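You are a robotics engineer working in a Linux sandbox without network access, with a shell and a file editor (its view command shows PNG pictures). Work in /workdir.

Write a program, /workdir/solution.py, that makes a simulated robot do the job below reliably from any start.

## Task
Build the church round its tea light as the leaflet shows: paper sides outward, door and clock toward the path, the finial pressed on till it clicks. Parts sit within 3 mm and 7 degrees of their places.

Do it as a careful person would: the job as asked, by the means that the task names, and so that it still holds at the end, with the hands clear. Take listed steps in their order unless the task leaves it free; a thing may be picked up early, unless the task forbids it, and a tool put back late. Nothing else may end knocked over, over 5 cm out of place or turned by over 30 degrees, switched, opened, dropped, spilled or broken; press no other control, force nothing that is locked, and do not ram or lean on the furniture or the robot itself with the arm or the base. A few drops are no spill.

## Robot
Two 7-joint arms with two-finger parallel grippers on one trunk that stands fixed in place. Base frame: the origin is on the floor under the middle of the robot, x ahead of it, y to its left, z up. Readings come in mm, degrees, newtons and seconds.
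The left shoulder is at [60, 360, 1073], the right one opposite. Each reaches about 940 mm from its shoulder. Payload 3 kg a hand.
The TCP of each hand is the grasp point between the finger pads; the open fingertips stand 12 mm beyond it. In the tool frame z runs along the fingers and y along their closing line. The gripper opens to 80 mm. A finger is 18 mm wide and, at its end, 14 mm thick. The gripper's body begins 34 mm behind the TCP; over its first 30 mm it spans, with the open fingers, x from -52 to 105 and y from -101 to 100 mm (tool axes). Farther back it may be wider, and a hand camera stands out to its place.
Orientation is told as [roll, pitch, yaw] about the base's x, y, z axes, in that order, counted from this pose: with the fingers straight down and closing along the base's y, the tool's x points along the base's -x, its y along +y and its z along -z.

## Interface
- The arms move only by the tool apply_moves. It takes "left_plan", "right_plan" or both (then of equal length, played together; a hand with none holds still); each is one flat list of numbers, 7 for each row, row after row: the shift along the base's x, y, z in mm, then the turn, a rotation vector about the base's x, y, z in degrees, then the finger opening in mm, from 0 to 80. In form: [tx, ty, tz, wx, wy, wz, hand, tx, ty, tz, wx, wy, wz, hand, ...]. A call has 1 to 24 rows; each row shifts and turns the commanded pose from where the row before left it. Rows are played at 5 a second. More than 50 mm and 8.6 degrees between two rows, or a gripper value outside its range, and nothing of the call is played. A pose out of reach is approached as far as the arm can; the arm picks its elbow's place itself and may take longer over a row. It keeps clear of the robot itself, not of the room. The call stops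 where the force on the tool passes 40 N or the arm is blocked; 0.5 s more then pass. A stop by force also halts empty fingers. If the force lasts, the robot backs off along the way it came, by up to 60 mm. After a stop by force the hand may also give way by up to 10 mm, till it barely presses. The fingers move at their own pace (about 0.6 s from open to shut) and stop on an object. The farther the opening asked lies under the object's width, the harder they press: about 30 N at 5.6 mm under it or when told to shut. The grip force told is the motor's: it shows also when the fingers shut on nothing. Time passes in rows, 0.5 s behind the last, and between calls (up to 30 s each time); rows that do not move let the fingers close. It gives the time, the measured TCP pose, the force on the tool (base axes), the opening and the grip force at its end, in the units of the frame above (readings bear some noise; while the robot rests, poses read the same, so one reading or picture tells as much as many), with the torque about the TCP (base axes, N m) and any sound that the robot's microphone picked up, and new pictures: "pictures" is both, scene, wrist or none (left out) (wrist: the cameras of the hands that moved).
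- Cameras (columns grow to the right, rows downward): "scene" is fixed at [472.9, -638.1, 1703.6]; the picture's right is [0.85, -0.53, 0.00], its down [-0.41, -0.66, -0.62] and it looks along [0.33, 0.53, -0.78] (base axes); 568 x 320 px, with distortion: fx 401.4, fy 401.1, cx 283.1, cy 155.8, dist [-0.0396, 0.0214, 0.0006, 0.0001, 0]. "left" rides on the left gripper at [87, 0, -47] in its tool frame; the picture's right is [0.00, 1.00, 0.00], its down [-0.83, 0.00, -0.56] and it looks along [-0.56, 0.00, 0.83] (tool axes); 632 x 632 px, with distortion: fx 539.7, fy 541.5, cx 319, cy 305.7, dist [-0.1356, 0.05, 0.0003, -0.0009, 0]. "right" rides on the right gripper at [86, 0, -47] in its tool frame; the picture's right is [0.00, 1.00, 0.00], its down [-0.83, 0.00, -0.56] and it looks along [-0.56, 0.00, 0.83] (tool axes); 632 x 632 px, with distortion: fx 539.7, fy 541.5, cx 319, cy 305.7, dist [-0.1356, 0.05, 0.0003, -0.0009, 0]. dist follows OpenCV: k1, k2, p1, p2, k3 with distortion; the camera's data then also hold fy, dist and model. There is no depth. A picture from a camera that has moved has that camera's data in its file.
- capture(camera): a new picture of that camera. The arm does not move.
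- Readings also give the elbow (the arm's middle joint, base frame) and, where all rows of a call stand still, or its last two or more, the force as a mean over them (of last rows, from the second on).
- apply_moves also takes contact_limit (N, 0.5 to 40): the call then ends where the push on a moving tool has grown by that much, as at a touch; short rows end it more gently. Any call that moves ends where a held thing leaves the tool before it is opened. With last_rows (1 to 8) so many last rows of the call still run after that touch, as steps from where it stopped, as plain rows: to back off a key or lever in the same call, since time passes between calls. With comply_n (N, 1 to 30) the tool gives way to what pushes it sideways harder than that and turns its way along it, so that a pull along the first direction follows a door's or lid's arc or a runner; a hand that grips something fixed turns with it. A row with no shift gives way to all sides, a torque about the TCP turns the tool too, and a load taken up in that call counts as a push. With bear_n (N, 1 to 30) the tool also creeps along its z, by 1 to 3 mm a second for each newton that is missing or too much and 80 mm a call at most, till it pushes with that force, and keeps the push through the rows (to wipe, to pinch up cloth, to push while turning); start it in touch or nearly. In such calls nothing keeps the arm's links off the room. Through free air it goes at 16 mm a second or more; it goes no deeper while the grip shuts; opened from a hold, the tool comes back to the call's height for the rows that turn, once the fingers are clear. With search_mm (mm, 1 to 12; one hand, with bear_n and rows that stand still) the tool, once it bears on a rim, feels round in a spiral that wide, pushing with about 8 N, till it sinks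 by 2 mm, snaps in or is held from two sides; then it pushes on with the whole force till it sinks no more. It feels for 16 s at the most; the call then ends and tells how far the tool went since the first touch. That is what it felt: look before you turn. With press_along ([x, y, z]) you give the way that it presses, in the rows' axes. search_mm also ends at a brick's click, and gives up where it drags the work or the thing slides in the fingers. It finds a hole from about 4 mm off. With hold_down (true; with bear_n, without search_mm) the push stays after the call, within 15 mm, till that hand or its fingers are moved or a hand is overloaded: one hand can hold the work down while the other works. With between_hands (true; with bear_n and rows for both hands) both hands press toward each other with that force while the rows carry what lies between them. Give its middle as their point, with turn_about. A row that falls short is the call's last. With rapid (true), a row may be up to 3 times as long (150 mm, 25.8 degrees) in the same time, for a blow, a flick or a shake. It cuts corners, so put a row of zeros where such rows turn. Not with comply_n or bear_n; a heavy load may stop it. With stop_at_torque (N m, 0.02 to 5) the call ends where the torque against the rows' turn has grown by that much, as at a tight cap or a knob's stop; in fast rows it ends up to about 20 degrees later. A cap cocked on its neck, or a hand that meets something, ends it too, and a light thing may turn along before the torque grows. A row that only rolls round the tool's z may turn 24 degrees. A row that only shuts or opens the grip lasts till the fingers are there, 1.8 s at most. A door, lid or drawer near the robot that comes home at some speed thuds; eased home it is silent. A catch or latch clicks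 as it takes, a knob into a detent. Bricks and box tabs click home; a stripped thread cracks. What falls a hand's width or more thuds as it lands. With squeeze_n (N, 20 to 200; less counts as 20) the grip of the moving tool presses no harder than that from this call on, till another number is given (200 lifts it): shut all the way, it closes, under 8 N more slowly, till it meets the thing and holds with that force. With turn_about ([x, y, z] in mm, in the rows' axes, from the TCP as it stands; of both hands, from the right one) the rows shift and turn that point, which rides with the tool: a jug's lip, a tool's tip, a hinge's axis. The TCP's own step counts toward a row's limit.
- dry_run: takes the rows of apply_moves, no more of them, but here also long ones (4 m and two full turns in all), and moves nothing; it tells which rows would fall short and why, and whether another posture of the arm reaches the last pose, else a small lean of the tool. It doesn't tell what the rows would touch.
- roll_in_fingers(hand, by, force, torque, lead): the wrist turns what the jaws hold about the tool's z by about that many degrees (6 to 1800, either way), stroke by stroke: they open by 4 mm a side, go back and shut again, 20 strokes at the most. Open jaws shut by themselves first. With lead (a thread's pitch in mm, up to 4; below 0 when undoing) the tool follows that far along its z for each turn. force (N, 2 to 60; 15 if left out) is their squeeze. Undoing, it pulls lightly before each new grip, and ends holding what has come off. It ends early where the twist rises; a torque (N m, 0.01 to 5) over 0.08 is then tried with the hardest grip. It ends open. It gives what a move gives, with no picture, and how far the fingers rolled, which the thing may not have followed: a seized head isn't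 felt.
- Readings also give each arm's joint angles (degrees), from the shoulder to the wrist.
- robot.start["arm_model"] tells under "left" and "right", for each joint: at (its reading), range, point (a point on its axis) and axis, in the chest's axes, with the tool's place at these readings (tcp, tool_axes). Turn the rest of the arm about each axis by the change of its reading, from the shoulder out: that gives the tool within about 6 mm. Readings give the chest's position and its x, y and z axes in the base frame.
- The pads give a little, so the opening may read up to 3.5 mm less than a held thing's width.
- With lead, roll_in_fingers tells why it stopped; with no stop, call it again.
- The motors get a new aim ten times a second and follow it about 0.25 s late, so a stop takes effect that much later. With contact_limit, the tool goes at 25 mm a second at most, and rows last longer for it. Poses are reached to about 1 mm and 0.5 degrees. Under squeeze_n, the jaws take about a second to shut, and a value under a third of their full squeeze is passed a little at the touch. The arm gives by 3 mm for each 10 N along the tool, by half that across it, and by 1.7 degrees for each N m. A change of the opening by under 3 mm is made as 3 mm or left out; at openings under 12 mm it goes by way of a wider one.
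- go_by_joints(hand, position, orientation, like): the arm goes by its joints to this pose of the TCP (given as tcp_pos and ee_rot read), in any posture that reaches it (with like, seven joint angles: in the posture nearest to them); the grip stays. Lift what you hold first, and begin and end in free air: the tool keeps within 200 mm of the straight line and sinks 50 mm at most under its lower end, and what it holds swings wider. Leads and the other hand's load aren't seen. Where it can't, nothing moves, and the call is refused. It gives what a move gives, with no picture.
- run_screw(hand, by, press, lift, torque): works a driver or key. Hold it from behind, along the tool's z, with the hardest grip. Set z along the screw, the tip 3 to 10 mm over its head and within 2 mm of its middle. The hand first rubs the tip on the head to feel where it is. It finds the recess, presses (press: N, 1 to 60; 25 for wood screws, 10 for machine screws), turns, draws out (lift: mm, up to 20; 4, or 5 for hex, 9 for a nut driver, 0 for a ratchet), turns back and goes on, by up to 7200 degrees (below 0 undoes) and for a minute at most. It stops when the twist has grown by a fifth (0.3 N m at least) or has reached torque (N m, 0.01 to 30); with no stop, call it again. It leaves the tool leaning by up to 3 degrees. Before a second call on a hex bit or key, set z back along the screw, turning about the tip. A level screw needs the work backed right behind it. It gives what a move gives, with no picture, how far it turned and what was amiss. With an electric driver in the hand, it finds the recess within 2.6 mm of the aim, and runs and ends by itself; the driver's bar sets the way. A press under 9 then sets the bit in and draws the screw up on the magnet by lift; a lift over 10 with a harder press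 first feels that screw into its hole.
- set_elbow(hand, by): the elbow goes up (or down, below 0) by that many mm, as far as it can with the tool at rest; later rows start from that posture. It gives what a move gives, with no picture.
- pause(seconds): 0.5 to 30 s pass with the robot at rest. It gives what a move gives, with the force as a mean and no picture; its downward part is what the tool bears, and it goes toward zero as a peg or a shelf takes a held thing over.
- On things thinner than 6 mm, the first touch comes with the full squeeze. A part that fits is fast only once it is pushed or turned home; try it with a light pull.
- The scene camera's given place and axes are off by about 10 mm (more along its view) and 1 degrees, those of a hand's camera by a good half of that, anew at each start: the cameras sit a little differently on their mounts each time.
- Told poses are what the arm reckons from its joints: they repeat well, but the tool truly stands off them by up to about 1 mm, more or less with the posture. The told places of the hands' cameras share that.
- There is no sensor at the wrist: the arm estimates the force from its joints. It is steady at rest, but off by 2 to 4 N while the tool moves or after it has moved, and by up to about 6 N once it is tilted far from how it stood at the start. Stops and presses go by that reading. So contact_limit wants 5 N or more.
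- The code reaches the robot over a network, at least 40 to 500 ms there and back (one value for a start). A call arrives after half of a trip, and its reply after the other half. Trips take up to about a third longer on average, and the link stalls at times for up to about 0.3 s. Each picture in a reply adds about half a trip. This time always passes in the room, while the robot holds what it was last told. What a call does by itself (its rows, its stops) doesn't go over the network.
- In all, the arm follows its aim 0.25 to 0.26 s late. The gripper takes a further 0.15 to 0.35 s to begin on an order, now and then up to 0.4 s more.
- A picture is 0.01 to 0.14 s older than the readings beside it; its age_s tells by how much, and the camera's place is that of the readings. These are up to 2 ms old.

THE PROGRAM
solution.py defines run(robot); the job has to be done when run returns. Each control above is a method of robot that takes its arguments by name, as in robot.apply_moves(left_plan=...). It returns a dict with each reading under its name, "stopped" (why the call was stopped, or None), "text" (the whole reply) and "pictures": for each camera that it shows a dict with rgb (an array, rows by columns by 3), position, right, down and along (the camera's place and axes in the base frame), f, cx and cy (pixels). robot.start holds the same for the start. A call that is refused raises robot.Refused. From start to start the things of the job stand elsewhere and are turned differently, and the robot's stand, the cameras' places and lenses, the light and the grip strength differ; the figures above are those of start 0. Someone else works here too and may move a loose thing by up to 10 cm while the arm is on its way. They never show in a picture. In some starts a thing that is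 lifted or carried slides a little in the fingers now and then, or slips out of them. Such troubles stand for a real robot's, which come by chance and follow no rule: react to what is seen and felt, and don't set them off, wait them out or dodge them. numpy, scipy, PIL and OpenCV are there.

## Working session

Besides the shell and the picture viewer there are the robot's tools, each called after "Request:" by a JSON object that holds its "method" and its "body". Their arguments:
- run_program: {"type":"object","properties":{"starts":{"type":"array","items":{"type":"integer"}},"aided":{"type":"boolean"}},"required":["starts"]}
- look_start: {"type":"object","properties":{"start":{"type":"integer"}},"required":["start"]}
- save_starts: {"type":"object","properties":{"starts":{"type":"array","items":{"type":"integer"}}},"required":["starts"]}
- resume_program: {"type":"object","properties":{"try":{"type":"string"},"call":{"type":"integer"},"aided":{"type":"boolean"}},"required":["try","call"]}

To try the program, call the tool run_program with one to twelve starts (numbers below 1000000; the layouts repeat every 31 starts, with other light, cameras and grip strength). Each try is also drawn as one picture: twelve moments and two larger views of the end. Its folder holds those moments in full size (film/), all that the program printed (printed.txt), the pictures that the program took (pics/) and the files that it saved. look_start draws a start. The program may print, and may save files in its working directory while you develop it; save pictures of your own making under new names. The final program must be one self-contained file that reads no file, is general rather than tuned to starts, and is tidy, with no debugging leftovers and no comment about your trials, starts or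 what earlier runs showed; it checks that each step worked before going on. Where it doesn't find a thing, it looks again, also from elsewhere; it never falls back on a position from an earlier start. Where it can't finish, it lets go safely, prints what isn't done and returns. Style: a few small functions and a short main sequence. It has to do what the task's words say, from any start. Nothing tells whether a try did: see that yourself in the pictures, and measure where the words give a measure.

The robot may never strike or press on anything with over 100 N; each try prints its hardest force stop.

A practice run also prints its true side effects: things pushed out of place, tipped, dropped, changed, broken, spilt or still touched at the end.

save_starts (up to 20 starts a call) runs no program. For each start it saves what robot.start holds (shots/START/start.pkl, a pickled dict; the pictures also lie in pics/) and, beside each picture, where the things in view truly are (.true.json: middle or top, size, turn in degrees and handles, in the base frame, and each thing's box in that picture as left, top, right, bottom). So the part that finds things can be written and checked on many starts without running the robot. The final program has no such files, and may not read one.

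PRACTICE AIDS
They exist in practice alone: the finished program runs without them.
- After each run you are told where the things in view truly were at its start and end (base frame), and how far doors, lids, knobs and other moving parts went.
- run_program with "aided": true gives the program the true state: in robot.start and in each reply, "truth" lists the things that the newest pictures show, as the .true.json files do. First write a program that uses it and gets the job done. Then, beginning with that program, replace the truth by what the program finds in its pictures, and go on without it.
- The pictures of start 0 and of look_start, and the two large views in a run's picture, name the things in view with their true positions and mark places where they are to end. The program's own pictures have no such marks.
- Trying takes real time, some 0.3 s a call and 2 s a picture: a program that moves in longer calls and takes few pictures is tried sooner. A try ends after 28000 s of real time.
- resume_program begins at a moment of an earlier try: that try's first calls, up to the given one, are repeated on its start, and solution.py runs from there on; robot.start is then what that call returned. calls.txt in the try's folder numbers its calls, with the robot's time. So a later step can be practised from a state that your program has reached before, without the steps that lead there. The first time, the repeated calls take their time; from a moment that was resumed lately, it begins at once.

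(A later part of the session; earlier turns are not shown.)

Request:
{"method": "run_program", "body": {"starts": [232,233,234,235,236,237,238,239,240,241]}}

```text
start 232: the program ran to its end; ended at 1129 s after 580 calls; force stops 0; side effects: none; picture: runs/040_start232/film.png
truly, at the start (base frame, mm): church base middle [723.0, -32.0, 951.0], turned -90.0 degrees; battery tea light middle [749.0, -378.0, 928.0], turned -21.0 degrees; window wall middle [719.0, 183.0, 949.0], turned -110.0 degrees; window wall middle [758.0, 169.0, 949.0], turned -110.0 degrees; red door gable middle [798.0, 154.0, 975.0], turned -110.0 degrees; blue window gable middle [837.0, 139.0, 975.0], turned -110.0 degrees; church roof middle [862.0, -318.0, 955.0], turned -38.0 degrees; clock block middle [813.0, -462.0, 929.0], turned -32.0 degrees; belfry middle [662.0, -349.0, 934.0], turned 86.0 degrees; spire middle [755.0, -263.0, 941.0], turned -85.0 degrees; snowy tree middle [754.0, 364.0, 957.0], turned -132.0 degrees; snowy tree middle [843.0, 296.0, 957.0], turned -157.0 degrees; finial middle [728.0, -433.0, 919.0], turned 115.0 degrees; wall holder middle [778.0, 161.0, 919.0], turned -110.0 degrees; house ornament middle [622.0, 354.0, 919.0], turned -40.0 degrees
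truly, at the end (base frame, mm): church base middle [723.0, -32.0, 951.0], turned -90.0 degrees; window wall middle [723.0, -80.0, 963.0], turned 0.0 degrees; red door gable middle [671.0, -32.0, 989.0], turned -90.0 degrees; church roof middle [722.0, -32.0, 1040.0], turned -90.0 degrees; clock block middle [698.0, -32.0, 1097.0], turned -90.0 degrees; belfry middle [698.0, -33.0, 1132.0], turned 0.0 degrees; spire middle [697.0, -33.0, 1179.0], turned -90.0 degrees; snowy tree middle [693.0, -130.0, 970.0], turned -89.0 degrees; snowy tree middle [692.0, 67.0, 970.0], turned 97.0 degrees; finial middle [697.0, -33.0, 1218.0], turned -142.0 degrees; red mailer front wall middle [395.0, 558.0, 911.0], turned to 0.0 degrees (shut 90.0, open 0.0); red mailer left front ear middle [312.0, 643.0, 911.0], turned to -0.0 degrees (shut 90.0, open 0.0); red mailer right front ear middle [480.0, 475.0, 911.0], turned to -0.0 degrees (shut 90.0, open 0.0); red mailer middle [457.0, 620.0, 911.0], turned -45.0 degrees; red mailer left outer wall middle [364.0, 714.0, 911.0], turned to -0.0 degrees (shut 90.0, open 0.0); red mailer right outer wall middle [551.0, 526.0, 911.0], turned to -0.0 degrees (shut 90.0, open 0.0)
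truly, parts that move: red mailer front wall turns from 90 (shut) to 0 (open) degrees: 0 at the start, 0 to 0 on the way, 0 at the end; red mailer left front ear turns from 90 (shut) to 0 (open) degrees: -0 at the start, -0 to -0 on the way, -0 at the end; red mailer right front ear turns from 90 (shut) to 0 (open) degrees: -0 at the start, -0 to -0 on the way, -0 at the end; red mailer left outer wall turns from 90 (shut) to 0 (open) degrees: -0 at the start, -0 to -0 on the way, -0 at the end; red mailer back wall turns from 90 (shut) to 0 (open) degrees: -0 at the start, -0 to -0 on the way, -0 at the end; red mailer right inner wall turns from 90 (shut) to 0 (open) degrees: 0 at the start, 0 to 0 on the way, 0 at the end; red mailer right outer wall turns from 90 (shut) to 0 (open) degrees: -0 at the start, -0 to -0 on the way, -0 at the end; red mailer right wall top turns from 90 (shut) to 0 (open) degrees: 0 at the start, 0 to 0 on the way, 0 at the end

start 233: the program ran to its end; ended at 907 s after 585 calls; force stops 0; side effects: none; picture: runs/040_start233/film.png
truly, at the start (base frame, mm): church base middle [687.0, -67.0, 951.0], turned -90.0 degrees; battery tea light middle [622.0, -239.0, 928.0], turned -45.0 degrees; window wall middle [632.0, 144.0, 949.0], turned -94.0 degrees; window wall middle [674.0, 141.0, 949.0], turned -94.0 degrees; red door gable middle [716.0, 138.0, 975.0], turned -94.0 degrees; blue window gable middle [758.0, 135.0, 975.0], turned -94.0 degrees; church roof middle [754.0, -293.0, 955.0], turned -57.0 degrees; clock block middle [836.0, -477.0, 929.0], turned -168.0 degrees; belfry middle [610.0, -310.0, 934.0], turned 42.0 degrees; spire middle [916.0, -375.0, 941.0], turned -97.0 degrees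; snowy tree middle [819.0, 296.0, 957.0], turned 83.0 degrees; snowy tree middle [916.0, 212.0, 957.0], turned 9.0 degrees; finial middle [747.0, -469.0, 919.0], turned -113.0 degrees; wall holder middle [695.0, 139.0, 919.0], turned -94.0 degrees; house ornament middle [587.0, 318.0, 919.0], turned -40.0 degrees; glitter tin middle [655.0, 387.0, 919.0], turned -45.0 degrees
truly, at the end (base frame, mm): church base middle [687.0, -67.0, 951.0], turned -90.0 degrees; window wall middle [687.0, -115.0, 963.0], turned 0.0 degrees; red door gable middle [635.0, -67.0, 989.0], turned -90.0 degrees; church roof middle [688.0, -67.0, 1040.0], turned -90.0 degrees; clock block middle [663.0, -67.0, 1097.0], turned -90.0 degrees; belfry middle [663.0, -68.0, 1132.0], turned -180.0 degrees; spire middle [663.0, -67.0, 1179.0], turned -90.0 degrees; snowy tree middle [657.0, -165.0, 970.0], turned -143.0 degrees; snowy tree middle [657.0, 31.0, 970.0], turned 92.0 degrees; finial middle [663.0, -67.0, 1218.0], turned -150.0 degrees; red mailer front wall middle [360.0, 523.0, 911.0], turned to 0.0 degrees (shut 90.0, open 0.0); red mailer left front ear middle [277.0, 608.0, 911.0], turned to -0.0 degrees (shut 90.0, open 0.0); red mailer middle [422.0, 585.0, 911.0], turned -45.0 degrees; red mailer right front ear middle [445.0, 440.0, 911.0], turned to -0.0 degrees (shut 90.0, open 0.0); red mailer left outer wall middle [328.0, 679.0, 911.0], turned to -0.0 degrees (shut 90.0, open 0.0); red mailer left wall top middle [302.0, 705.0, 911.0], turned to 0.0 degrees (shut 90.0, open 0.0)
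truly, parts that move: red mailer front wall turns from 90 (shut) to 0 (open) degrees: 0 at the start, 0 to 0 on the way, 0 at the end; red mailer right front ear turns from 90 (shut) to 0 (open) degrees: -0 at the start, -0 to -0 on the way, -0 at the end; red mailer left back ear turns from 90 (shut) to 0 (open) degrees: 0 at the start, 0 to 0 on the way, 0 at the end; red mailer right inner wall turns from 90 (shut) to 0 (open) degrees: 0 at the start, 0 to 0 on the way, 0 at the end; red mailer right outer wall turns from 90 (shut) to 0 (open) degrees: -0 at the start, -0 to -0 on the way, -0 at the end; red mailer right wall top turns from 90 (shut) to 0 (open) degrees: 0 at the start, 0 to 0 on the way, 0 at the end; red mailer left front ear turns from 90 (shut) to 0 (open) degrees: -0 at the start, -0 to -0 on the way, -0 at the end; red mailer left outer wall turns from 90 (shut) to 0 (open) degrees: -0 at the start, -0 to -0 on the way, -0 at the end

start 234: the program ran to its end; ended at 935 s after 569 calls; force stops 0; side effects: none; picture: runs/040_start234/film.png
truly, at the start (base frame, mm): church base middle [687.0, -67.0, 951.0], turned -90.0 degrees; battery tea light middle [620.0, -252.0, 928.0], turned -51.0 degrees; window wall middle [655.0, 147.0, 949.0], turned -92.0 degrees; window wall middle [697.0, 146.0, 949.0], turned -92.0 degrees; red door gable middle [739.0, 145.0, 975.0], turned -92.0 degrees; blue window gable middle [781.0, 144.0, 975.0], turned -92.0 degrees; church roof middle [792.0, -301.0, 955.0], turned -77.0 degrees; clock block middle [827.0, -452.0, 929.0], turned 22.0 degrees; belfry middle [699.0, -429.0, 934.0], turned -28.0 degrees; spire middle [794.0, -502.0, 941.0], turned 62.0 degrees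; snowy tree middle [724.0, 353.0, 957.0], turned -9.0 degrees; snowy tree middle [940.0, 249.0, 957.0], turned -70.0 degrees; finial middle [639.0, -342.0, 919.0], turned 95.0 degrees; wall holder middle [718.0, 146.0, 919.0], turned -92.0 degrees; house ornament middle [587.0, 318.0, 919.0], turned -40.0 degrees; glitter tin middle [655.0, 387.0, 919.0], turned -45.0 degrees
truly, at the end (base frame, mm): church base middle [687.0, -67.0, 951.0], turned -90.0 degrees; window wall middle [688.0, -115.0, 963.0], turned 0.0 degrees; red door gable middle [635.0, -67.0, 989.0], turned -90.0 degrees; church roof middle [688.0, -67.0, 1040.0], turned -90.0 degrees; clock block middle [663.0, -67.0, 1097.0], turned -90.0 degrees; belfry middle [663.0, -67.0, 1132.0], turned 0.0 degrees; spire middle [663.0, -67.0, 1179.0], turned 90.0 degrees; snowy tree middle [657.0, -164.0, 970.0], turned 36.0 degrees; snowy tree middle [657.0, 31.0, 970.0], turned -175.0 degrees; finial middle [663.0, -67.0, 1218.0], turned -154.0 degrees; red mailer middle [422.0, 585.0, 911.0], turned -45.0 degrees; red mailer right front ear middle [445.0, 440.0, 911.0], turned to -0.0 degrees (shut 90.0, open 0.0); red mailer right outer wall middle [516.0, 491.0, 911.0], turned to -0.0 degrees (shut 90.0, open 0.0); red mailer back wall middle [484.0, 647.0, 911.0], turned to -0.0 degrees (shut 90.0, open 0.0); red mailer right wall top middle [542.0, 465.0, 911.0], turned to 0.0 degrees (shut 90.0, open 0.0)
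truly, parts that move: red mailer right outer wall turns from 90 (shut) to 0 (open) degrees: -0 at the start, -0 to -0 on the way, -0 at the end; red mailer back wall turns from 90 (shut) to 0 (open) degrees: -0 at the start, -0 to -0 on the way, -0 at the end; red mailer right front ear turns from 90 (shut) to 0 (open) degrees: -0 at the start, -0 to -0 on the way, -0 at the end; red mailer front wall turns from 90 (shut) to 0 (open) degrees: 0 at the start, 0 to 0 on the way, 0 at the end; red mailer left front ear turns from 90 (shut) to 0 (open) degrees: -0 at the start, -0 to -0 on the way, -0 at the end; red mailer right inner wall turns from 90 (shut) to 0 (open) degrees: 0 at the start, 0 to 0 on the way, 0 at the end; red mailer right wall top turns from 90 (shut) to 0 (open) degrees: 0 at the start, 0 to 0 on the way, 0 at the end

start 235: the program ran to its end; ended at 936 s after 526 calls; force stops 0; side effects: none; picture: runs/040_start235/film.png
truly, at the start (base frame, mm): church base middle [652.0, -32.0, 951.0], turned -90.0 degrees; battery tea light middle [566.0, -221.0, 928.0], turned 119.0 degrees; window wall middle [600.0, 167.0, 949.0], turned -56.0 degrees; window wall middle [634.0, 191.0, 949.0], turned -56.0 degrees; red door gable middle [669.0, 215.0, 975.0], turned -56.0 degrees; blue window gable middle [704.0, 239.0, 975.0], turned -56.0 degrees; church roof middle [808.0, -334.0, 955.0], turned 125.0 degrees; clock block middle [633.0, -307.0, 929.0], turned -118.0 degrees; belfry middle [736.0, -420.0, 934.0], turned 149.0 degrees; spire middle [747.0, -185.0, 941.0], turned 41.0 degrees; snowy tree middle [712.0, 368.0, 957.0], turned -141.0 degrees; snowy tree middle [821.0, 311.0, 957.0], turned 150.0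 degrees; finial middle [736.0, -250.0, 919.0], turned -92.0 degrees; wall holder middle [652.0, 203.0, 919.0], turned -56.0 degrees; house ornament middle [552.0, 354.0, 919.0], turned -40.0 degrees
truly, at the end (base frame, mm): church base middle [652.0, -32.0, 951.0], turned -90.0 degrees; window wall middle [652.0, -80.0, 963.0], turned 0.0 degrees; red door gable middle [600.0, -31.0, 989.0], turned -90.0 degrees; church roof middle [653.0, -31.0, 1040.0], turned -90.0 degrees; clock block middle [628.0, -32.0, 1097.0], turned -90.0 degrees; belfry middle [628.0, -31.0, 1132.0], turned -180.0 degrees; spire middle [628.0, -31.0, 1179.0], turned -90.0 degrees; snowy tree middle [622.0, -130.0, 970.0], turned -78.0 degrees; snowy tree middle [622.0, 67.0, 970.0], turned 42.0 degrees; finial middle [628.0, -31.0, 1218.0], turned -153.0 degrees; red mailer front wall middle [325.0, 558.0, 911.0], turned to 0.0 degrees (shut 90.0, open 0.0); red mailer right front ear middle [410.0, 475.0, 911.0], turned to -0.0 degrees (shut 90.0, open 0.0); red mailer middle [387.0, 620.0, 911.0], turned -45.0 degrees; red mailer right outer wall middle [480.0, 526.0, 911.0], turned to -0.0 degrees (shut 90.0, open 0.0); red mailer left front ear middle [242.0, 643.0, 911.0], turned to -0.0 degrees (shut 90.0, open 0.0); red mailer right wall top middle [507.0, 500.0, 911.0], turned to 0.0 degrees (shut 90.0, open 0.0)
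truly, parts that move: red mailer right inner wall turns from 90 (shut) to 0 (open) degrees: 0 at the start, 0 to 0 on the way, 0 at the end; red mailer front wall turns from 90 (shut) to 0 (open) degrees: 0 at the start, 0 to 0 on the way, 0 at the end; red mailer right outer wall turns from 90 (shut) to 0 (open) degrees: -0 at the start, -0 to -0 on the way, -0 at the end; red mailer right front ear turns from 90 (shut) to 0 (open) degrees: -0 at the start, -0 to -0 on the way, -0 at the end; red mailer left front ear turns from 90 (shut) to 0 (open) degrees: -0 at the start, -0 to -0 on the way, -0 at the end; red mailer right wall top turns from 90 (shut) to 0 (open) degrees: 0 at the start, 0 to 0 on the way, 0 at the end

start 236: the program ran to its end; ended at 896 s after 547 calls; force stops 0; side effects: none; picture: runs/040_start236/film.png
truly, at the start (base frame, mm): church base middle [338.0, -483.0, 951.0], turned -135.0 degrees; battery tea light middle [171.0, -559.0, 928.0], turned -90.0 degrees; window wall middle [456.0, -286.0, 949.0], turned -146.0 degrees; window wall middle [480.0, -321.0, 949.0], turned -146.0 degrees; red door gable middle [503.0, -355.0, 975.0], turned -146.0 degrees; blue window gable middle [527.0, -390.0, 975.0], turned -146.0 degrees; church roof middle [267.0, -682.0, 955.0], turned -140.0 degrees; clock block middle [286.0, -825.0, 929.0], turned 119.0 degrees; belfry middle [164.0, -858.0, 934.0], turned -171.0 degrees; spire middle [90.0, -638.0, 941.0], turned -28.0 degrees; snowy tree middle [738.0, -358.0, 957.0], turned -83.0 degrees; snowy tree middle [630.0, -304.0, 957.0], turned -43.0 degrees; finial middle [126.0, -746.0, 925.0], turned -117.0 degrees; house ornament middle [540.0, -140.0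, 919.0], turned -85.0 degrees; glitter tin middle [637.0, -140.0, 919.0], turned -90.0 degrees; red mailer right inner wall middle [612.0, -42.0, 911.0], turned to 0.0 degrees (shut 90.0, open 0.0)
truly, at the end (base frame, mm): church base middle [338.0, -483.0, 951.0], turned -135.0 degrees; window wall middle [372.0, -450.0, 963.0], turned 135.0 degrees; window wall middle [304.0, -517.0, 963.0], turned -45.0 degrees; red door gable middle [302.0, -447.0, 989.0], turned -135.0 degrees; church roof middle [338.0, -483.0, 1040.0], turned -135.0 degrees; clock block middle [321.0, -466.0, 1097.0], turned -136.0 degrees; belfry middle [320.0, -466.0, 1132.0], turned -136.0 degrees; spire middle [320.0, -466.0, 1179.0], turned 44.0 degrees; snowy tree middle [248.0, -532.0, 970.0], turned 97.0 degrees; snowy tree middle [386.0, -393.0, 970.0], turned -13.0 degrees; finial middle [320.0, -466.0, 1218.0], turned -73.0 degrees; leaflet middle [565.0, -726.0, 1043.0], turned -121.0 degrees
truly, parts that move: red mailer right inner wall turns from 90 (shut) to 0 (open) degrees: 0 at the start, 0 to 0 on the way, 0 at the end

start 237: the program ran to its end; ended at 863 s after 537 calls; force stops 0; side effects: none; picture: runs/040_start237/film.png
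truly, at the start (base frame, mm): church base middle [652.0, -32.0, 951.0], turned -90.0 degrees; battery tea light middle [587.0, -204.0, 928.0], turned -45.0 degrees; window wall middle [653.0, 202.0, 949.0], turned -108.0 degrees; window wall middle [693.0, 189.0, 949.0], turned -108.0 degrees; red door gable middle [733.0, 176.0, 975.0], turned -108.0 degrees; blue window gable middle [773.0, 162.0, 975.0], turned -108.0 degrees; church roof middle [717.0, -245.0, 955.0], turned -81.0 degrees; clock block middle [597.0, -300.0, 929.0], turned -83.0 degrees; belfry middle [828.0, -325.0, 934.0], turned 92.0 degrees; spire middle [660.0, -371.0, 941.0], turned 65.0 degrees; snowy tree middle [832.0, 289.0, 957.0], turned 171.0 degrees; snowy tree middle [752.0, 371.0, 957.0], turned 131.0 degrees; finial middle [700.0, -420.0, 919.0], turned 90.0 degrees; wall holder middle [713.0, 182.0, 919.0], turned -108.0 degrees; house ornament middle [551.0, 354.0, 919.0], turned -40.0 degrees
truly, at the end (base frame, mm): church base middle [652.0, -32.0, 951.0], turned -90.0 degrees; window wall middle [652.0, -79.0, 963.0], turned 0.0 degrees; red door gable middle [600.0, -32.0, 989.0], turned -90.0 degrees; church roof middle [653.0, -32.0, 1040.0], turned -90.0 degrees; clock block middle [628.0, -32.0, 1097.0], turned -90.0 degrees; belfry middle [627.0, -31.0, 1132.0], turned 0.0 degrees; spire middle [627.0, -32.0, 1179.0], turned -90.0 degrees; snowy tree middle [622.0, 67.0, 970.0], turned 65.0 degrees; snowy tree middle [621.0, -130.0, 970.0], turned -167.0 degrees; finial middle [627.0, -32.0, 1218.0], turned -153.0 degrees; red mailer right front ear middle [409.0, 475.0, 911.0], turned to -0.0 degrees (shut 90.0, open 0.0); red mailer right outer wall middle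 [480.0, 527.0, 911.0], turned to -0.0 degrees (shut 90.0, open 0.0); red mailer right wall top middle [507.0, 500.0, 911.0], turned to 0.0 degrees (shut 90.0, open 0.0); red mailer right inner wall middle [533.0, 474.0, 911.0], turned to 0.0 degrees (shut 90.0, open 0.0); red mailer right back ear middle [532.0, 598.0, 911.0], turned to 0.0 degrees (shut 90.0, open 0.0)
truly, parts that move: red mailer right front ear turns from 90 (shut) to 0 (open) degrees: -0 at the start, -0 to -0 on the way, -0 at the end; red mailer right outer wall turns from 90 (shut) to 0 (open) degrees: -0 at the start, -0 to -0 on the way, -0 at the end; red mailer right wall top turns from 90 (shut) to 0 (open) degrees: 0 at the start, 0 to 0 on the way, 0 at the end; red mailer right inner wall turns from 90 (shut) to 0 (open) degrees: 0 at the start, 0 to 0 on the way, 0 at the end; red mailer front wall turns from 90 (shut) to 0 (open) degrees: 0 at the start, 0 to 0 on the way, 0 at the end; red mailer right back ear turns from 90 (shut) to 0 (open) degrees: 0 at the start, 0 to 0 on the way, 0 at the end

start 238: the program ran to its end; ended at 1089 s after 640 calls; force stops 0; side effects: none; picture: runs/040_start238/film.png
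truly, at the start (base frame, mm): church base middle [723.0, -103.0, 951.0], turned -90.0 degrees; battery tea light middle [658.0, -275.0, 928.0], turned -45.0 degrees; window wall middle [660.0, 107.0, 949.0], turned -90.0 degrees; window wall middle [702.0, 107.0, 949.0], turned -90.0 degrees; red door gable middle [744.0, 107.0, 975.0], turned -90.0 degrees; blue window gable middle [786.0, 107.0, 975.0], turned -90.0 degrees; church roof middle [789.0, -301.0, 955.0], turned -85.0 degrees; clock block middle [843.0, -535.0, 929.0], turned -56.0 degrees; belfry middle [624.0, -323.0, 934.0], turned -53.0 degrees; spire middle [870.0, -469.0, 941.0], turned -93.0 degrees; snowy tree middle [843.0, 282.0, 957.0], turned -62.0 degrees; snowy tree middle [738.0, 296.0, 957.0], turned -101.0 degrees; finial middle [797.0, -501.0, 919.0], turned 49.0 degrees; wall holder middle [723.0, 107.0, 919.0], turned -90.0 degrees; house ornament middle [622.0, 283.0, 919.0], turned -40.0 degrees; glitter tin middle [691.0, 351.0, 919.0], turned -45.0 degrees
truly, at the end (base frame, mm): church base middle [723.0, -103.0, 951.0], turned -90.0 degrees; window wall middle [722.0, -150.0, 963.0], turned 0.0 degrees; red door gable middle [671.0, -102.0, 989.0], turned -90.0 degrees; church roof middle [723.0, -103.0, 1040.0], turned -90.0 degrees; clock block middle [698.0, -103.0, 1097.0], turned -90.0 degrees; belfry middle [698.0, -102.0, 1132.0], turned -180.0 degrees; spire middle [698.0, -102.0, 1179.0], turned -90.0 degrees; snowy tree middle [693.0, -4.0, 970.0], turned -167.0 degrees; snowy tree middle [693.0, -200.0, 970.0], turned -59.0 degrees; finial middle [698.0, -102.0, 1218.0], turned -63.0 degrees; red mailer left front ear middle [312.0, 572.0, 911.0], turned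 to -0.0 degrees (shut 90.0, open 0.0); red mailer front wall middle [395.0, 487.0, 911.0], turned to 0.0 degrees (shut 90.0, open 0.0); red mailer left outer wall middle [364.0, 643.0, 911.0], turned to -0.0 degrees (shut 90.0, open 0.0); red mailer middle [457.0, 549.0, 911.0], turned -45.0 degrees; red mailer left wall top middle [337.0, 670.0, 911.0], turned to 0.0 degrees (shut 90.0, open 0.0); red mailer left inner wall middle [311.0, 696.0, 911.0], turned to 0.0 degrees (shut 90.0, open 0.0)
truly, parts that move: red mailer left front ear turns from 90 (shut) to 0 (open) degrees: -0 at the start, -0 to -0 on the way, -0 at the end; red mailer front wall turns from 90 (shut) to 0 (open) degrees: 0 at the start, 0 to 0 on the way, 0 at the end; red mailer left outer wall turns from 90 (shut) to 0 (open) degrees: -0 at the start, -0 to -0 on the way, -0 at the end; red mailer right outer wall turns from 90 (shut) to 0 (open) degrees: -0 at the start, -0 to -0 on the way, -0 at the end; red mailer right inner wall turns from 90 (shut) to 0 (open) degrees: 0 at the start, 0 to 0 on the way, 0 at the end; red mailer right front ear turns from 90 (shut) to 0 (open) degrees: -0 at the start, -0 to -0 on the way, -0 at the end; red mailer left wall top turns from 90 (shut) to 0 (open) degrees: 0 at the start, 0 to 0 on the way, 0 at the end; red mailer left inner wall turns from 90 (shut) to 0 (open) degrees: 0 at the start, 0 to 0 on the way, 0 at the end

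start 239: the program ran to its end; ended at 885 s after 581 calls; force stops 0; side effects: none; picture: runs/040_start239/film.png
truly, at the start (base frame, mm): church base middle [652.0, -32.0, 951.0], turned -90.0 degrees; battery tea light middle [587.0, -204.0, 928.0], turned -45.0 degrees; window wall middle [589.0, 178.0, 949.0], turned -90.0 degrees; window wall middle [631.0, 178.0, 949.0], turned -90.0 degrees; red door gable middle [673.0, 178.0, 975.0], turned -90.0 degrees; blue window gable middle [715.0, 178.0, 975.0], turned -90.0 degrees; church roof middle [747.0, -229.0, 955.0], turned -103.0 degrees; clock block middle [657.0, -315.0, 929.0], turned 159.0 degrees; belfry middle [567.0, -266.0, 934.0], turned 89.0 degrees; spire middle [822.0, -373.0, 941.0], turned -134.0 degrees; snowy tree middle [820.0, 230.0, 957.0], turned 10.0 degrees; snowy tree middle [777.0, 298.0, 957.0], turned 31.0 degrees; finial middle [739.0, -451.0, 919.0], turned -175.0 degrees; wall holder middle [652.0, 178.0, 919.0], turned -90.0 degrees; house ornament middle [552.0, 354.0, 919.0], turned -40.0 degrees; glitter tin middle [620.0, 422.0, 919.0], turned -45.0 degrees
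truly, at the end (base frame, mm): church base middle [652.0, -32.0, 951.0], turned -90.0 degrees; window wall middle [652.0, -80.0, 963.0], turned 0.0 degrees; red door gable middle [600.0, -31.0, 989.0], turned -90.0 degrees; church roof middle [652.0, -31.0, 1040.0], turned -90.0 degrees; clock block middle [628.0, -32.0, 1097.0], turned -90.0 degrees; belfry middle [628.0, -32.0, 1132.0], turned 0.0 degrees; spire middle [627.0, -32.0, 1179.0], turned -90.0 degrees; snowy tree middle [622.0, 67.0, 970.0], turned -79.0 degrees; snowy tree middle [622.0, -130.0, 970.0], turned 92.0 degrees; finial middle [627.0, -32.0, 1218.0], turned -144.0 degrees; red mailer front wall middle [325.0, 558.0, 911.0], turned to 0.0 degrees (shut 90.0, open 0.0); red mailer right front ear middle [410.0, 475.0, 911.0], turned to -0.0 degrees (shut 90.0, open 0.0); red mailer middle [387.0, 620.0, 911.0], turned -45.0 degrees; red mailer right outer wall middle [480.0, 526.0, 911.0], turned to -0.0 degrees (shut 90.0, open 0.0); red mailer right wall top middle [507.0, 500.0, 911.0], turned to 0.0 degrees (shut 90.0, open 0.0); red mailer back wall middle [449.0, 682.0, 911.0], turned to -0.0 degrees (shut 90.0, open 0.0)
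truly, parts that move: red mailer front wall turns from 90 (shut) to 0 (open) degrees: 0 at the start, 0 to 0 on the way, 0 at the end; red mailer right front ear turns from 90 (shut) to 0 (open) degrees: -0 at the start, -0 to -0 on the way, -0 at the end; red mailer right inner wall turns from 90 (shut) to 0 (open) degrees: 0 at the start, 0 to 0 on the way, 0 at the end; red mailer right wall top turns from 90 (shut) to 0 (open) degrees: 0 at the start, 0 to 0 on the way, 0 at the end; red mailer right outer wall turns from 90 (shut) to 0 (open) degrees: -0 at the start, -0 to -0 on the way, -0 at the end; red mailer back wall turns from 90 (shut) to 0 (open) degrees: -0 at the start, -0 to -0 on the way, -0 at the end

start 240: the program ran to its end; ended at 854 s after 406 calls; force stops 0; side effects: none; picture: runs/040_start240/film.png
truly, at the start (base frame, mm): church base middle [652.0, -32.0, 951.0], turned -90.0 degrees; battery tea light middle [587.0, -204.0, 928.0], turned -45.0 degrees; window wall middle [612.0, 216.0, 949.0], turned -96.0 degrees; window wall middle [653.0, 212.0, 949.0], turned -96.0 degrees; red door gable middle [695.0, 207.0, 975.0], turned -96.0 degrees; blue window gable middle [737.0, 202.0, 975.0], turned -96.0 degrees; church roof middle [705.0, -244.0, 955.0], turned -90.0 degrees; clock block middle [584.0, -288.0, 929.0], turned -75.0 degrees; belfry middle [756.0, -372.0, 934.0], turned 144.0 degrees; spire middle [854.0, -282.0, 941.0], turned -64.0 degrees; snowy tree middle [735.0, 399.0, 957.0], turned 98.0 degrees; snowy tree middle [785.0, 306.0, 957.0], turned -61.0 degrees; finial middle [807.0, -442.0, 919.0], turned 65.0 degrees; wall holder middle [674.0, 209.0, 919.0], turned -96.0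 degrees; house ornament middle [552.0, 354.0, 919.0], turned -40.0 degrees
truly, at the end (base frame, mm): church base middle [652.0, -32.0, 951.0], turned -90.0 degrees; battery tea light middle [587.0, -204.0, 928.0], turned -45.0 degrees; window wall middle [612.0, 216.0, 949.0], turned -96.0 degrees; window wall middle [653.0, 212.0, 949.0], turned -96.0 degrees; red door gable middle [695.0, 207.0, 975.0], turned -96.0 degrees; blue window gable middle [737.0, 202.0, 975.0], turned -96.0 degrees; church roof middle [688.0, -228.0, 955.0], turned -89.0 degrees; clock block middle [584.0, -288.0, 929.0], turned -75.0 degrees; belfry middle [756.0, -372.0, 934.0], turned 144.0 degrees; spire middle [854.0, -282.0, 941.0], turned -64.0 degrees; snowy tree middle [735.0, 399.0, 957.0], turned 98.0 degrees; snowy tree middle [785.0, 306.0, 957.0], turned -61.0 degrees; finial middle [807.0, -442.0, 919.0], turned 65.0 degrees; red mailer right front ear middle [410.0, 475.0, 911.0], turned to -0.0 degrees (shut 90.0, open 0.0); red mailer right outer wall middle [480.0, 526.0, 911.0], turned to -0.0 degrees (shut 90.0, open 0.0); red mailer right wall top middle [507.0, 500.0, 911.0], turned to 0.0 degrees (shut 90.0, open 0.0)
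truly, parts that move: red mailer right front ear turns from 90 (shut) to 0 (open) degrees: -0 at the start, -0 to -0 on the way, -0 at the end; red mailer right inner wall turns from 90 (shut) to 0 (open) degrees: 0 at the start, 0 to 0 on the way, 0 at the end; red mailer right outer wall turns from 90 (shut) to 0 (open) degrees: -0 at the start, -0 to -0 on the way, -0 at the end; red mailer right wall top turns from 90 (shut) to 0 (open) degrees: 0 at the start, 0 to 0 on the way, 0 at the end; red mailer front wall turns from 90 (shut) to 0 (open) degrees: 0 at the start, 0 to 0 on the way, 0 at the end
Not done: tea light, first window wall, second window wall, blue window gable, red door gable, roof, clock block, belfry, spire, finial, first tree, second tree (tea light: the fingers met something).

start 241: the program ran to its end; ended at 831 s after 553 calls; force stops 0; side effects: none; picture: runs/040_start241/film.png
truly, at the start (base frame, mm): church base middle [652.0, -32.0, 951.0], turned -90.0 degrees; battery tea light middle [576.0, -201.0, 928.0], turned -52.0 degrees; window wall middle [609.0, 249.0, 949.0], turned -113.0 degrees; window wall middle [648.0, 233.0, 949.0], turned -113.0 degrees; red door gable middle [686.0, 216.0, 975.0], turned -113.0 degrees; blue window gable middle [725.0, 200.0, 975.0], turned -113.0 degrees; church roof middle [794.0, -227.0, 955.0], turned 62.0 degrees; clock block middle [639.0, -269.0, 929.0], turned 126.0 degrees; belfry middle [553.0, -334.0, 934.0], turned -108.0 degrees; spire middle [657.0, -388.0, 941.0], turned -171.0 degrees; snowy tree middle [755.0, 389.0, 957.0], turned 79.0 degrees; snowy tree middle [845.0, 314.0, 957.0], turned 14.0 degrees; finial middle [758.0, -457.0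, 919.0], turned 28.0 degrees; wall holder middle [667.0, 225.0, 919.0], turned -113.0 degrees; house ornament middle [552.0, 354.0, 919.0], turned -40.0 degrees; glitter tin middle [620.0, 422.0, 919.0], turned -45.0 degrees
truly, at the end (base frame, mm): church base middle [652.0, -32.0, 951.0], turned -90.0 degrees; window wall middle [652.0, -80.0, 963.0], turned 0.0 degrees; red door gable middle [600.0, -32.0, 989.0], turned -90.0 degrees; church roof middle [652.0, -32.0, 1040.0], turned -90.0 degrees; clock block middle [627.0, -32.0, 1097.0], turned -90.0 degrees; belfry middle [627.0, -32.0, 1132.0], turned -90.0 degrees; spire middle [626.0, -32.0, 1179.0], turned 0.0 degrees; snowy tree middle [622.0, -130.0, 970.0], turned 139.0 degrees; snowy tree middle [622.0, 66.0, 970.0], turned -91.0 degrees; finial middle [626.0, -32.0, 1218.0], turned -49.0 degrees; red mailer right front ear middle [410.0, 475.0, 911.0], turned to -0.0 degrees (shut 90.0, open 0.0); red mailer middle [387.0, 620.0, 911.0], turned -45.0 degrees; red mailer right outer wall middle [480.0, 526.0, 911.0], turned to -0.0 degrees (shut 90.0, open 0.0); red mailer right wall top middle [507.0, 500.0, 911.0], turned to 0.0 degrees (shut 90.0, open 0.0); red mailer back wall middle [449.0, 682.0, 911.0], turned to -0.0 degrees (shut 90.0, open 0.0); red mailer right inner wall middle [533.0, 474.0, 911.0], turned to 0.0 degrees (shut 90.0, open 0.0)
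truly, parts that move: red mailer right front ear turns from 90 (shut) to 0 (open) degrees: -0 at the start, -0 to -0 on the way, -0 at the end; red mailer right inner wall turns from 90 (shut) to 0 (open) degrees: 0 at the start, 0 to 0 on the way, 0 at the end; red mailer right outer wall turns from 90 (shut) to 0 (open) degrees: -0 at the start, -0 to -0 on the way, -0 at the end; red mailer right wall top turns from 90 (shut) to 0 (open) degrees: 0 at the start, 0 to 0 on the way, 0 at the end; red mailer front wall turns from 90 (shut) to 0 (open) degrees: 0 at the start, 0 to 0 on the way, 0 at the end; red mailer back wall turns from 90 (shut) to 0 (open) degrees: -0 at the start, -0 to -0 on the way, -0 at the end
```

View /workdir/runs/040_start240/film.png

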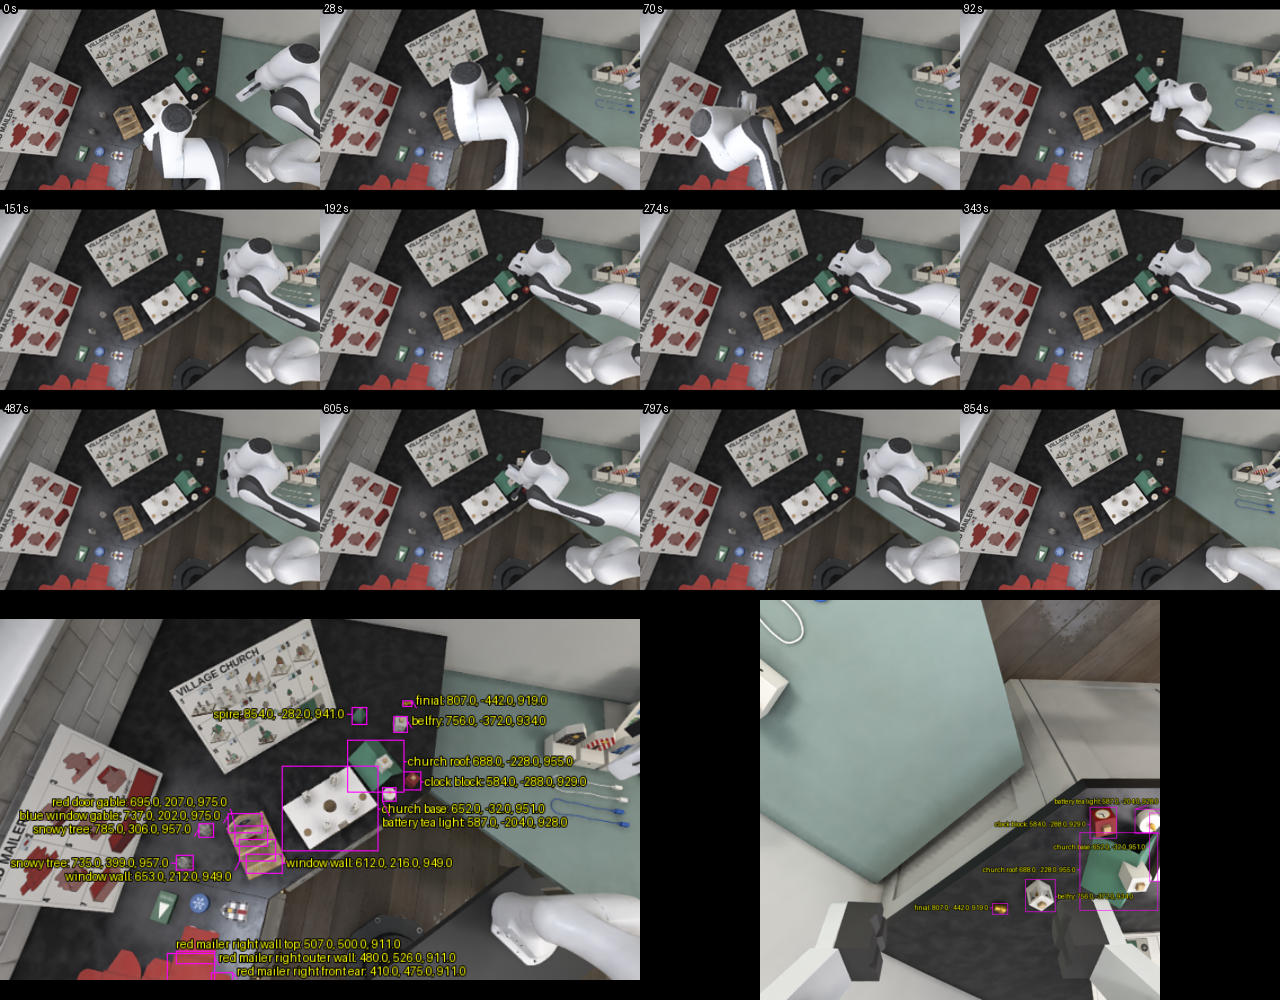

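```bash
cd /workdir && ls runs/040_start240 | head; ls runs/040_start240/pics | wc -l; sed -n 44,130p runs/040_start240/calls.txt | cut -c1-220
```

```text
calls.txt
film
film.png
pics
printed.txt
solution.py
140
44 84.7 s go_by_joints
45 85.7 s apply_moves
46 87.8 s go_by_joints
47 90.3 s go_by_joints
48 92.2 s apply_moves
49 94.6 s go_by_joints
50 96.6 s go_by_joints
51 97.5 s go_by_joints
52 98.5 s apply_moves
53 119.1 s apply_moves
54 121.2 s go_by_joints
55 122.2 s go_by_joints
56 125.3 s apply_moves
57 126.4 s apply_moves
58 128.5 s apply_moves
59 130.2 s apply_moves
60 131.3 s apply_moves
61 132.6 s apply_moves
62 134.7 s apply_moves
63 135.9 s apply_moves
64 137.4 s go_by_joints
65 138.5 s go_by_joints
66 139.3 s go_by_joints
67 140.4 s apply_moves
68 141.9 s apply_moves
69 144.2 s go_by_joints
70 145.3 s apply_moves
71 146.7 s apply_moves
72 149.1 s go_by_joints
73 151.1 s go_by_joints
74 152.2 s apply_moves
75 162.4 s apply_moves
76 164.7 s go_by_joints
77 166.6 s go_by_joints
78 168.5 s go_by_joints
79 169.5 s go_by_joints
80 170.5 s apply_moves
81 171.9 s apply_moves
82 174.3 s go_by_joints
83 176.3 s go_by_joints
84 178.3 s go_by_joints
85 180.2 s go_by_joints
86 181.1 s go_by_joints
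87 182.2 s apply_moves
88 192.5 s apply_moves
89 194.0 s go_by_joints
90 195.0 s go_by_joints
91 198.3 s apply_moves
92 199.3 s apply_moves
93 201.6 s apply_moves
94 203.7 s apply_moves
95 205.0 s apply_moves
96 206.5 s apply_moves
97 208.8 s apply_moves
98 210.1 s apply_moves
99 211.6 s go_by_joints
100 213.5 s go_by_joints
101 215.5 s go_by_joints
102 217.4 s go_by_joints
103 219.4 s go_by_joints
104 220.3 s go_by_joints
105 221.4 s apply_moves
106 222.8 s apply_moves
107 225.0 s go_by_joints
108 226.1 s apply_moves
109 227.5 s apply_moves
110 229.9 s go_by_joints
111 231.9 s go_by_joints
112 232.8 s go_by_joints
113 233.9 s apply_moves
114 244.0 s apply_moves
115 246.3 s go_by_joints
116 248.3 s go_by_joints
117 250.2 s go_by_joints
118 251.1 s go_by_joints
119 252.1 s apply_moves
120 253.6 s apply_moves
121 256.0 s go_by_joints
122 258.0 s go_by_joints
123 260.0 s go_by_joints
124 262.0 s go_by_joints
125 262.9 s go_by_joints
126 263.9 s apply_moves
127 274.1 s apply_moves
128 275.7 s go_by_joints
129 276.7 s go_by_joints
130 279.8 s apply_moves
```

```bash
cd /workdir && ls runs/040_start240/pics | grep png | head -24 | tr '\n' ' '; echo; grep -h "MOVED" runs/*/log.txt | sed -E 's/ +/ /g' | cut -c1-150 | sort | uniq | awk 'NR%2==0' | head -60; cat pv.py | head -40
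```

```text
000_left.png 000_right.png 000_scene.png 008_right.png 012_right.png 018_left.png 021_left.png 030_left.png 035_left.png 041_left.png 044_left.png 055_right.png 057_right.png 061_right.png 067_right.png 073_right.png 085_right.png 089_right.png 094_right.png 101_right.png 110_right.png 116_right.png 131_right.png 134_right.png 
 MOVED battery tea light [ 171. -559. 928.] [ 206. -785. 928.] tilt 0 call 55
 MOVED battery tea light [ 561. -189. 928.] [652. -32. 941.] tilt 0 call 73
 MOVED battery tea light [ 582. -202. 928.] [ 591. -203. 928.] tilt 0 call 85
 MOVED belfry [ 575. -284. 934.] [ 607. -207. 934.] tilt 0 call 266
 MOVED belfry [ 608. -326. 934.] [ 289. -653. 757.] tilt 90 call 371
 MOVED belfry [ 632. -359. 934.] [ 255. -701. 757.] tilt 90 call 272
 MOVED belfry [ 848. -353. 934.] [ 875. -407. 927.] tilt 90 call 235
 MOVED belfry [ 884. -316. 934.] [ 854. -330. 927.] tilt 90 call 450
 MOVED blue window gable [715. 162. 987.] [844. 139. 913.] tilt 90 call 187
 MOVED blue window gable [717. 169. 975.] [715. 162. 975.] tilt 0 call 162
 MOVED blue window gable [719. 171. 975.] [702. 69. 954.] tilt 46 call 232
 MOVED blue window gable [740. 229. 975.] [812. 34. 913.] tilt 90 call 267
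 MOVED blue window gable [763. 149. 975.] [694. 160. 987.] tilt 0 call 174
 MOVED church roof [ 705. -243. 955.] [ 656. -168. 965.] tilt 10 call 403
 MOVED church roof [ 716. -270. 955.] [ 674. -224. 965.] tilt 10 call 261
 MOVED church roof [ 718. -230. 955.] [ 783. -244. 955.] tilt 0 call 68
 MOVED church roof [ 748. -209. 955.] [ 692. -166. 965.] tilt 10 call 384
 MOVED church roof [ 780. -270. 955.] [ 750. -230. 955.] tilt 0 call 401
 MOVED church roof [ 839. -320. 955.] [ 767. -304. 955.] tilt 0 call 396
 MOVED clock block [ 286. -825. 929.] [ 149. -790. 927.] tilt 90 call 373
 MOVED clock block [ 588. -302. 929.] [ 594. -263. 929.] tilt 0 call 213
 MOVED clock block [ 603. -293. 929.] [ 613. -238. 929.] tilt 0 call 200
 MOVED finial [ 572. -287. 919.] [ 577. -258. 919.] tilt 80 call 548
 MOVED finial [ 700. -420. 919.] [ 750. -463. 920.] tilt 94 call 408
 MOVED red door gable [675. 190. 975.] [ -262. -1244. 3.] tilt 90 call 293
 MOVED red door gable [830. 208. 975.] [854. 86. 952.] tilt 135 call 309
 MOVED spire [ 662. -385. 941.] [ 849. -381. 922.] tilt 107 call 272
 MOVED spire [ 870. -414. 941.] [ 732. -387. 922.] tilt 107 call 267
from dev import *
def loadpics(d,s):
    b=blank(s);out={}
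    for f in sorted(glob.glob(f'/workdir/runs/{d}/pics/*_*.json')):
        n=f.split('/')[-1][:-5]
        if 'scene' in n or 'true' in n: continue
        p=json.load(open(f));p['rgb']=cv2.imread(f[:-4]+'png')[:,:,::-1].copy();out[n]=p
    return b,out
def cam(p): return frame(p['position'],[p[k] for k in('right','down','along')])
def mk(b,P,n,opening=80):
    arm=b.arms['left' in n];tool=cam(P[n])@inv(NOM[arm.name])
    return View(P[n],tool,arm.mount,[(hand_shape(opening,False),tool)])
NOM={}
def setup(d,s,cal):
    b,P=loadpics(d,s)
    st=b.arms[0].robot.start
    for a in b.arms:
        t0=pose((0,0,0))
        # nominal mount from this start's first picture is not known without readings: take the told figures
        c=cam(P['000_'+a.name]);NOM[a.name]=a.mount.copy();a.calibrated=False
    b.base.T=pose((652,-32,910),yaw=-90);b.table=910
    for a in b.arms[::-1]:
        views=[mk(b,P,n+'_'+a.name,44) for n in cal[a.name]]
        bases=[base_in(v,b.base.T) for v in views]
        adjust_mount(b,a,views,bases,[]);tips=[tips_in(v,44) for v in views]
        print(a.name,adjust_mount(b,a,views,bases,[t for t,s in tips if s>.6]),[round(s,2) for t,s in tips],untwist(inv(NOM[a.name])@a.mount),b.base.T[:3,3]);a.calibrated=True
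    return b,P
```

```bash
cd /workdir && cat x_log.py | head -150; cat t9.py | head -60
```

```text
import sys,pickle,time,traceback
sys.stdout=open('log.txt','w',buffering=1)
np.set_printoptions(precision=1,suppress=True,linewidth=200)
LIMIT=[time.process_time()+520];NOTES=[];KEPT=[];LAST={}
def keep(when,arm,view,bench,thing=None):
    thing=thing or arm.load
    KEPT.append(dict(when=when,name=thing.name,n=len(NOTES),pic=dict(rgb=view.rgb,f=view.focal[0],fy=view.focal[1],cx=view.centre[0],cy=view.centre[1],dist=view.dist),vtool=view.tool,mount=view.mount.copy(),
        tool=arm.tool,hold=arm.hold,opening=arm.opening,arm=arm.name,truth=LAST.get('truth'),things=[(t.name,None if t.T is None else t.T.copy()) for t in bench.things]))
    if when in('hover','shown'):
        T=arm.tool@arm.hold;sh=arm.load.shape;m=carry(T,sh.middle)
        c=[t for t in LAST.get('truth',[]) if 'size' in t and abs(t['size'][2]-np.ptp(sh.corners[:,2]))<1.5]
        if c:
            t=min(c,key=lambda t:np.linalg.norm(t['centre']-m))
            if abs(t['centre']-m).max()>2.2 or abs(t['tilt']-lean(T))>1.6: print('  SLID',np.round(t['centre']-m,1),'tilt',t['tilt'],round(lean(T)))
    if when=='placed':
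        sh=thing.shape;m=carry(thing.T,sh.middle);c=[t for t in LAST.get('truth',[]) if 'size' in t and abs(t['size'][2]-np.ptp(sh.corners[:,2]))<1.5]
        if c:
            t=min(c,key=lambda t:np.linalg.norm(t['centre']-m))
            if abs(t['centre']-m).max()>2.5 or t['tilt']>2: print('  OFF',np.round(t['centre']-m,1),'tilt',t['tilt'])
class Logged:
    def __init__(s,r): s.r=r;s.start=r.start;s.Refused=r.Refused;s.f=open('moves.txt','w',buffering=1);s.n=0;s.seen={};s.t=open('tape.pkl','wb');pickle.dump(dict(r.start),s.t)
    def __getattr__(s,k):
        def call(**a):
            if time.process_time()>LIMIT[0]: raise RuntimeError('cpu limit')
            try: r=getattr(s.r,k)(**a)
            except s.Refused: pickle.dump((k,None),s.t);raise
            pickle.dump((k,dict(r)),s.t);s.t.flush();s.n+=1;h=a.get('hand') or a.get('camera') or ('left' if 'left_plan' in a else 'right');LAST['n']=s.n
            print(s.n,k[:5],h,r.get('t'),r.get(h+'_tcp_pos'),r.get(h+'_ee_rot'),r.get(h+'_joint angles'),r.get(h+'_opening'),r.get(h+'_contact_force'),r.get('heard',''),(r['stopped'] or '')[:90],file=s.f)
            if r.get('heard'): print('  HEARD',r['heard'],s.n)
            if 'out of reach' in r['text']: print('  REACH',s.n)
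            if r.get('pictures') and r.get('truth'):
                LAST['truth']=r['truth']
                print('   truth',[(t['name'],t['centre'],t['yaw'],t['tilt']) for t in r['truth'] if 'size' in t and 'tilt' in t],file=s.f)
                for t in r['truth']:
                    if 'size' not in t or 'centre' not in t or t['name'] in('window wall','snowy tree','leaflet'): continue
                    c=np.array(t['centre']);o=s.seen.get(t['name']);inhand=any(np.linalg.norm(c-r[g+'_tcp_pos'])<70 and r[g+'_grip_force']>8 for g in('left','right'))
                    if o is not None and not inhand and np.linalg.norm(o-c)>7: print('  MOVED',t['name'],o,c,'tilt',t.get('tilt'),'call',s.n)
                    s.seen[t['name']]=None if inhand else c
            return r
        return call
def fmt(b): return b if isinstance(b,(str,bool)) else np.round(b,1) if np.ndim(b) else round(float(b),2)
def note(kind,name,views=(),shape=None,T=None,others=(),**k):
    if kind in('plan','replan','TROUBLE'): print(kind,name,LAST.get('n'),*[fmt(b) for b in k.values()])
    elif kind not in('base','cal','tips','seek','identify','painted') or (k.get('share',1)<.6 and kind!='base'): print(' ',len(NOTES) if views else '',kind,*[fmt(b) for b in k.values()],name if kind=='seek' else '')
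    for v in views if T is not None else ():
        px=v.edges(shape,T,others)[1]
        im=cv2.resize(np.ascontiguousarray(v.rgb[:,:,::-1]),None,fx=1.5,fy=1.5,interpolation=cv2.INTER_CUBIC)
        for p in px: cv2.circle(im,tuple(np.round(((p+.5)*1.5-.5)*16).astype(int)),14,(255,0,255),-1,cv2.LINE_AA,4)
        cv2.imwrite(f'n{len(NOTES):03d}_{kind}_{name.replace(" ","_")}.jpg',im[::-1,::-1]);NOTES.append(0)
plain_run=run
def run(robot):
    t0=time.process_time()
    try: plain_run(Logged(robot))
    except Exception: print('CRASH',traceback.format_exc()[-700:])
    print('cpu',round(time.process_time()-t0))
    pickle.dump(KEPT,open('kept.pkl','wb'))
from pv import *
b,P=setup('035_start217',217,dict(left=['028','033','039','042'],right=['053','055','059','063']))
L,Rr=b.arms[1],b.arms[0]
w=b.parts[1];L.load=w;L.opening=4.
v=mk(b,P,'139_left',4);seat=b.base.T@w.seat
h=inv(v.tool)@raised(seat,77)
g=min(w.grips,key=lambda g:sum(gap(g.pose,inv(h))))
L.hold=inv(g.pose);L.tool=v.tool
for wide in(0,8,24):
    t=time.time();hh,s=fit_hold(L,v,wide);print('139',s,untwist(hh@g.pose),time.time()-t)
ims=[cv2.resize(draw(v,[(WALL,v.tool@hh)],1),(600,600))]
L.tool=SHOW;v=mk(b,P,'149_right')
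t=time.time();hh,s=fit_hold(L,v,24);print('149',s,untwist(hh@g.pose),gap(inv(hh),g.pose),time.time()-t)
ims+=[draw(v,[(WALL,SHOW@hh),(hand_shape(4,False),SHOW)],2,SHOW[:3,3]-30*UP,300)]
L.hold=hh
for n in('139','157','190'):
    v=mk(b,P,n+'_left',4);L.tool=v.tool;print(n,untwist(inv(seat)@v.tool@hh))
    h2,s=fit_hold(L,v,0);print('  ',s,untwist(h2@inv(hh)))
ims.append(cv2.resize(draw(v,[(WALL,v.tool@hh)],1),(600,600)))
sheet(ims)
```

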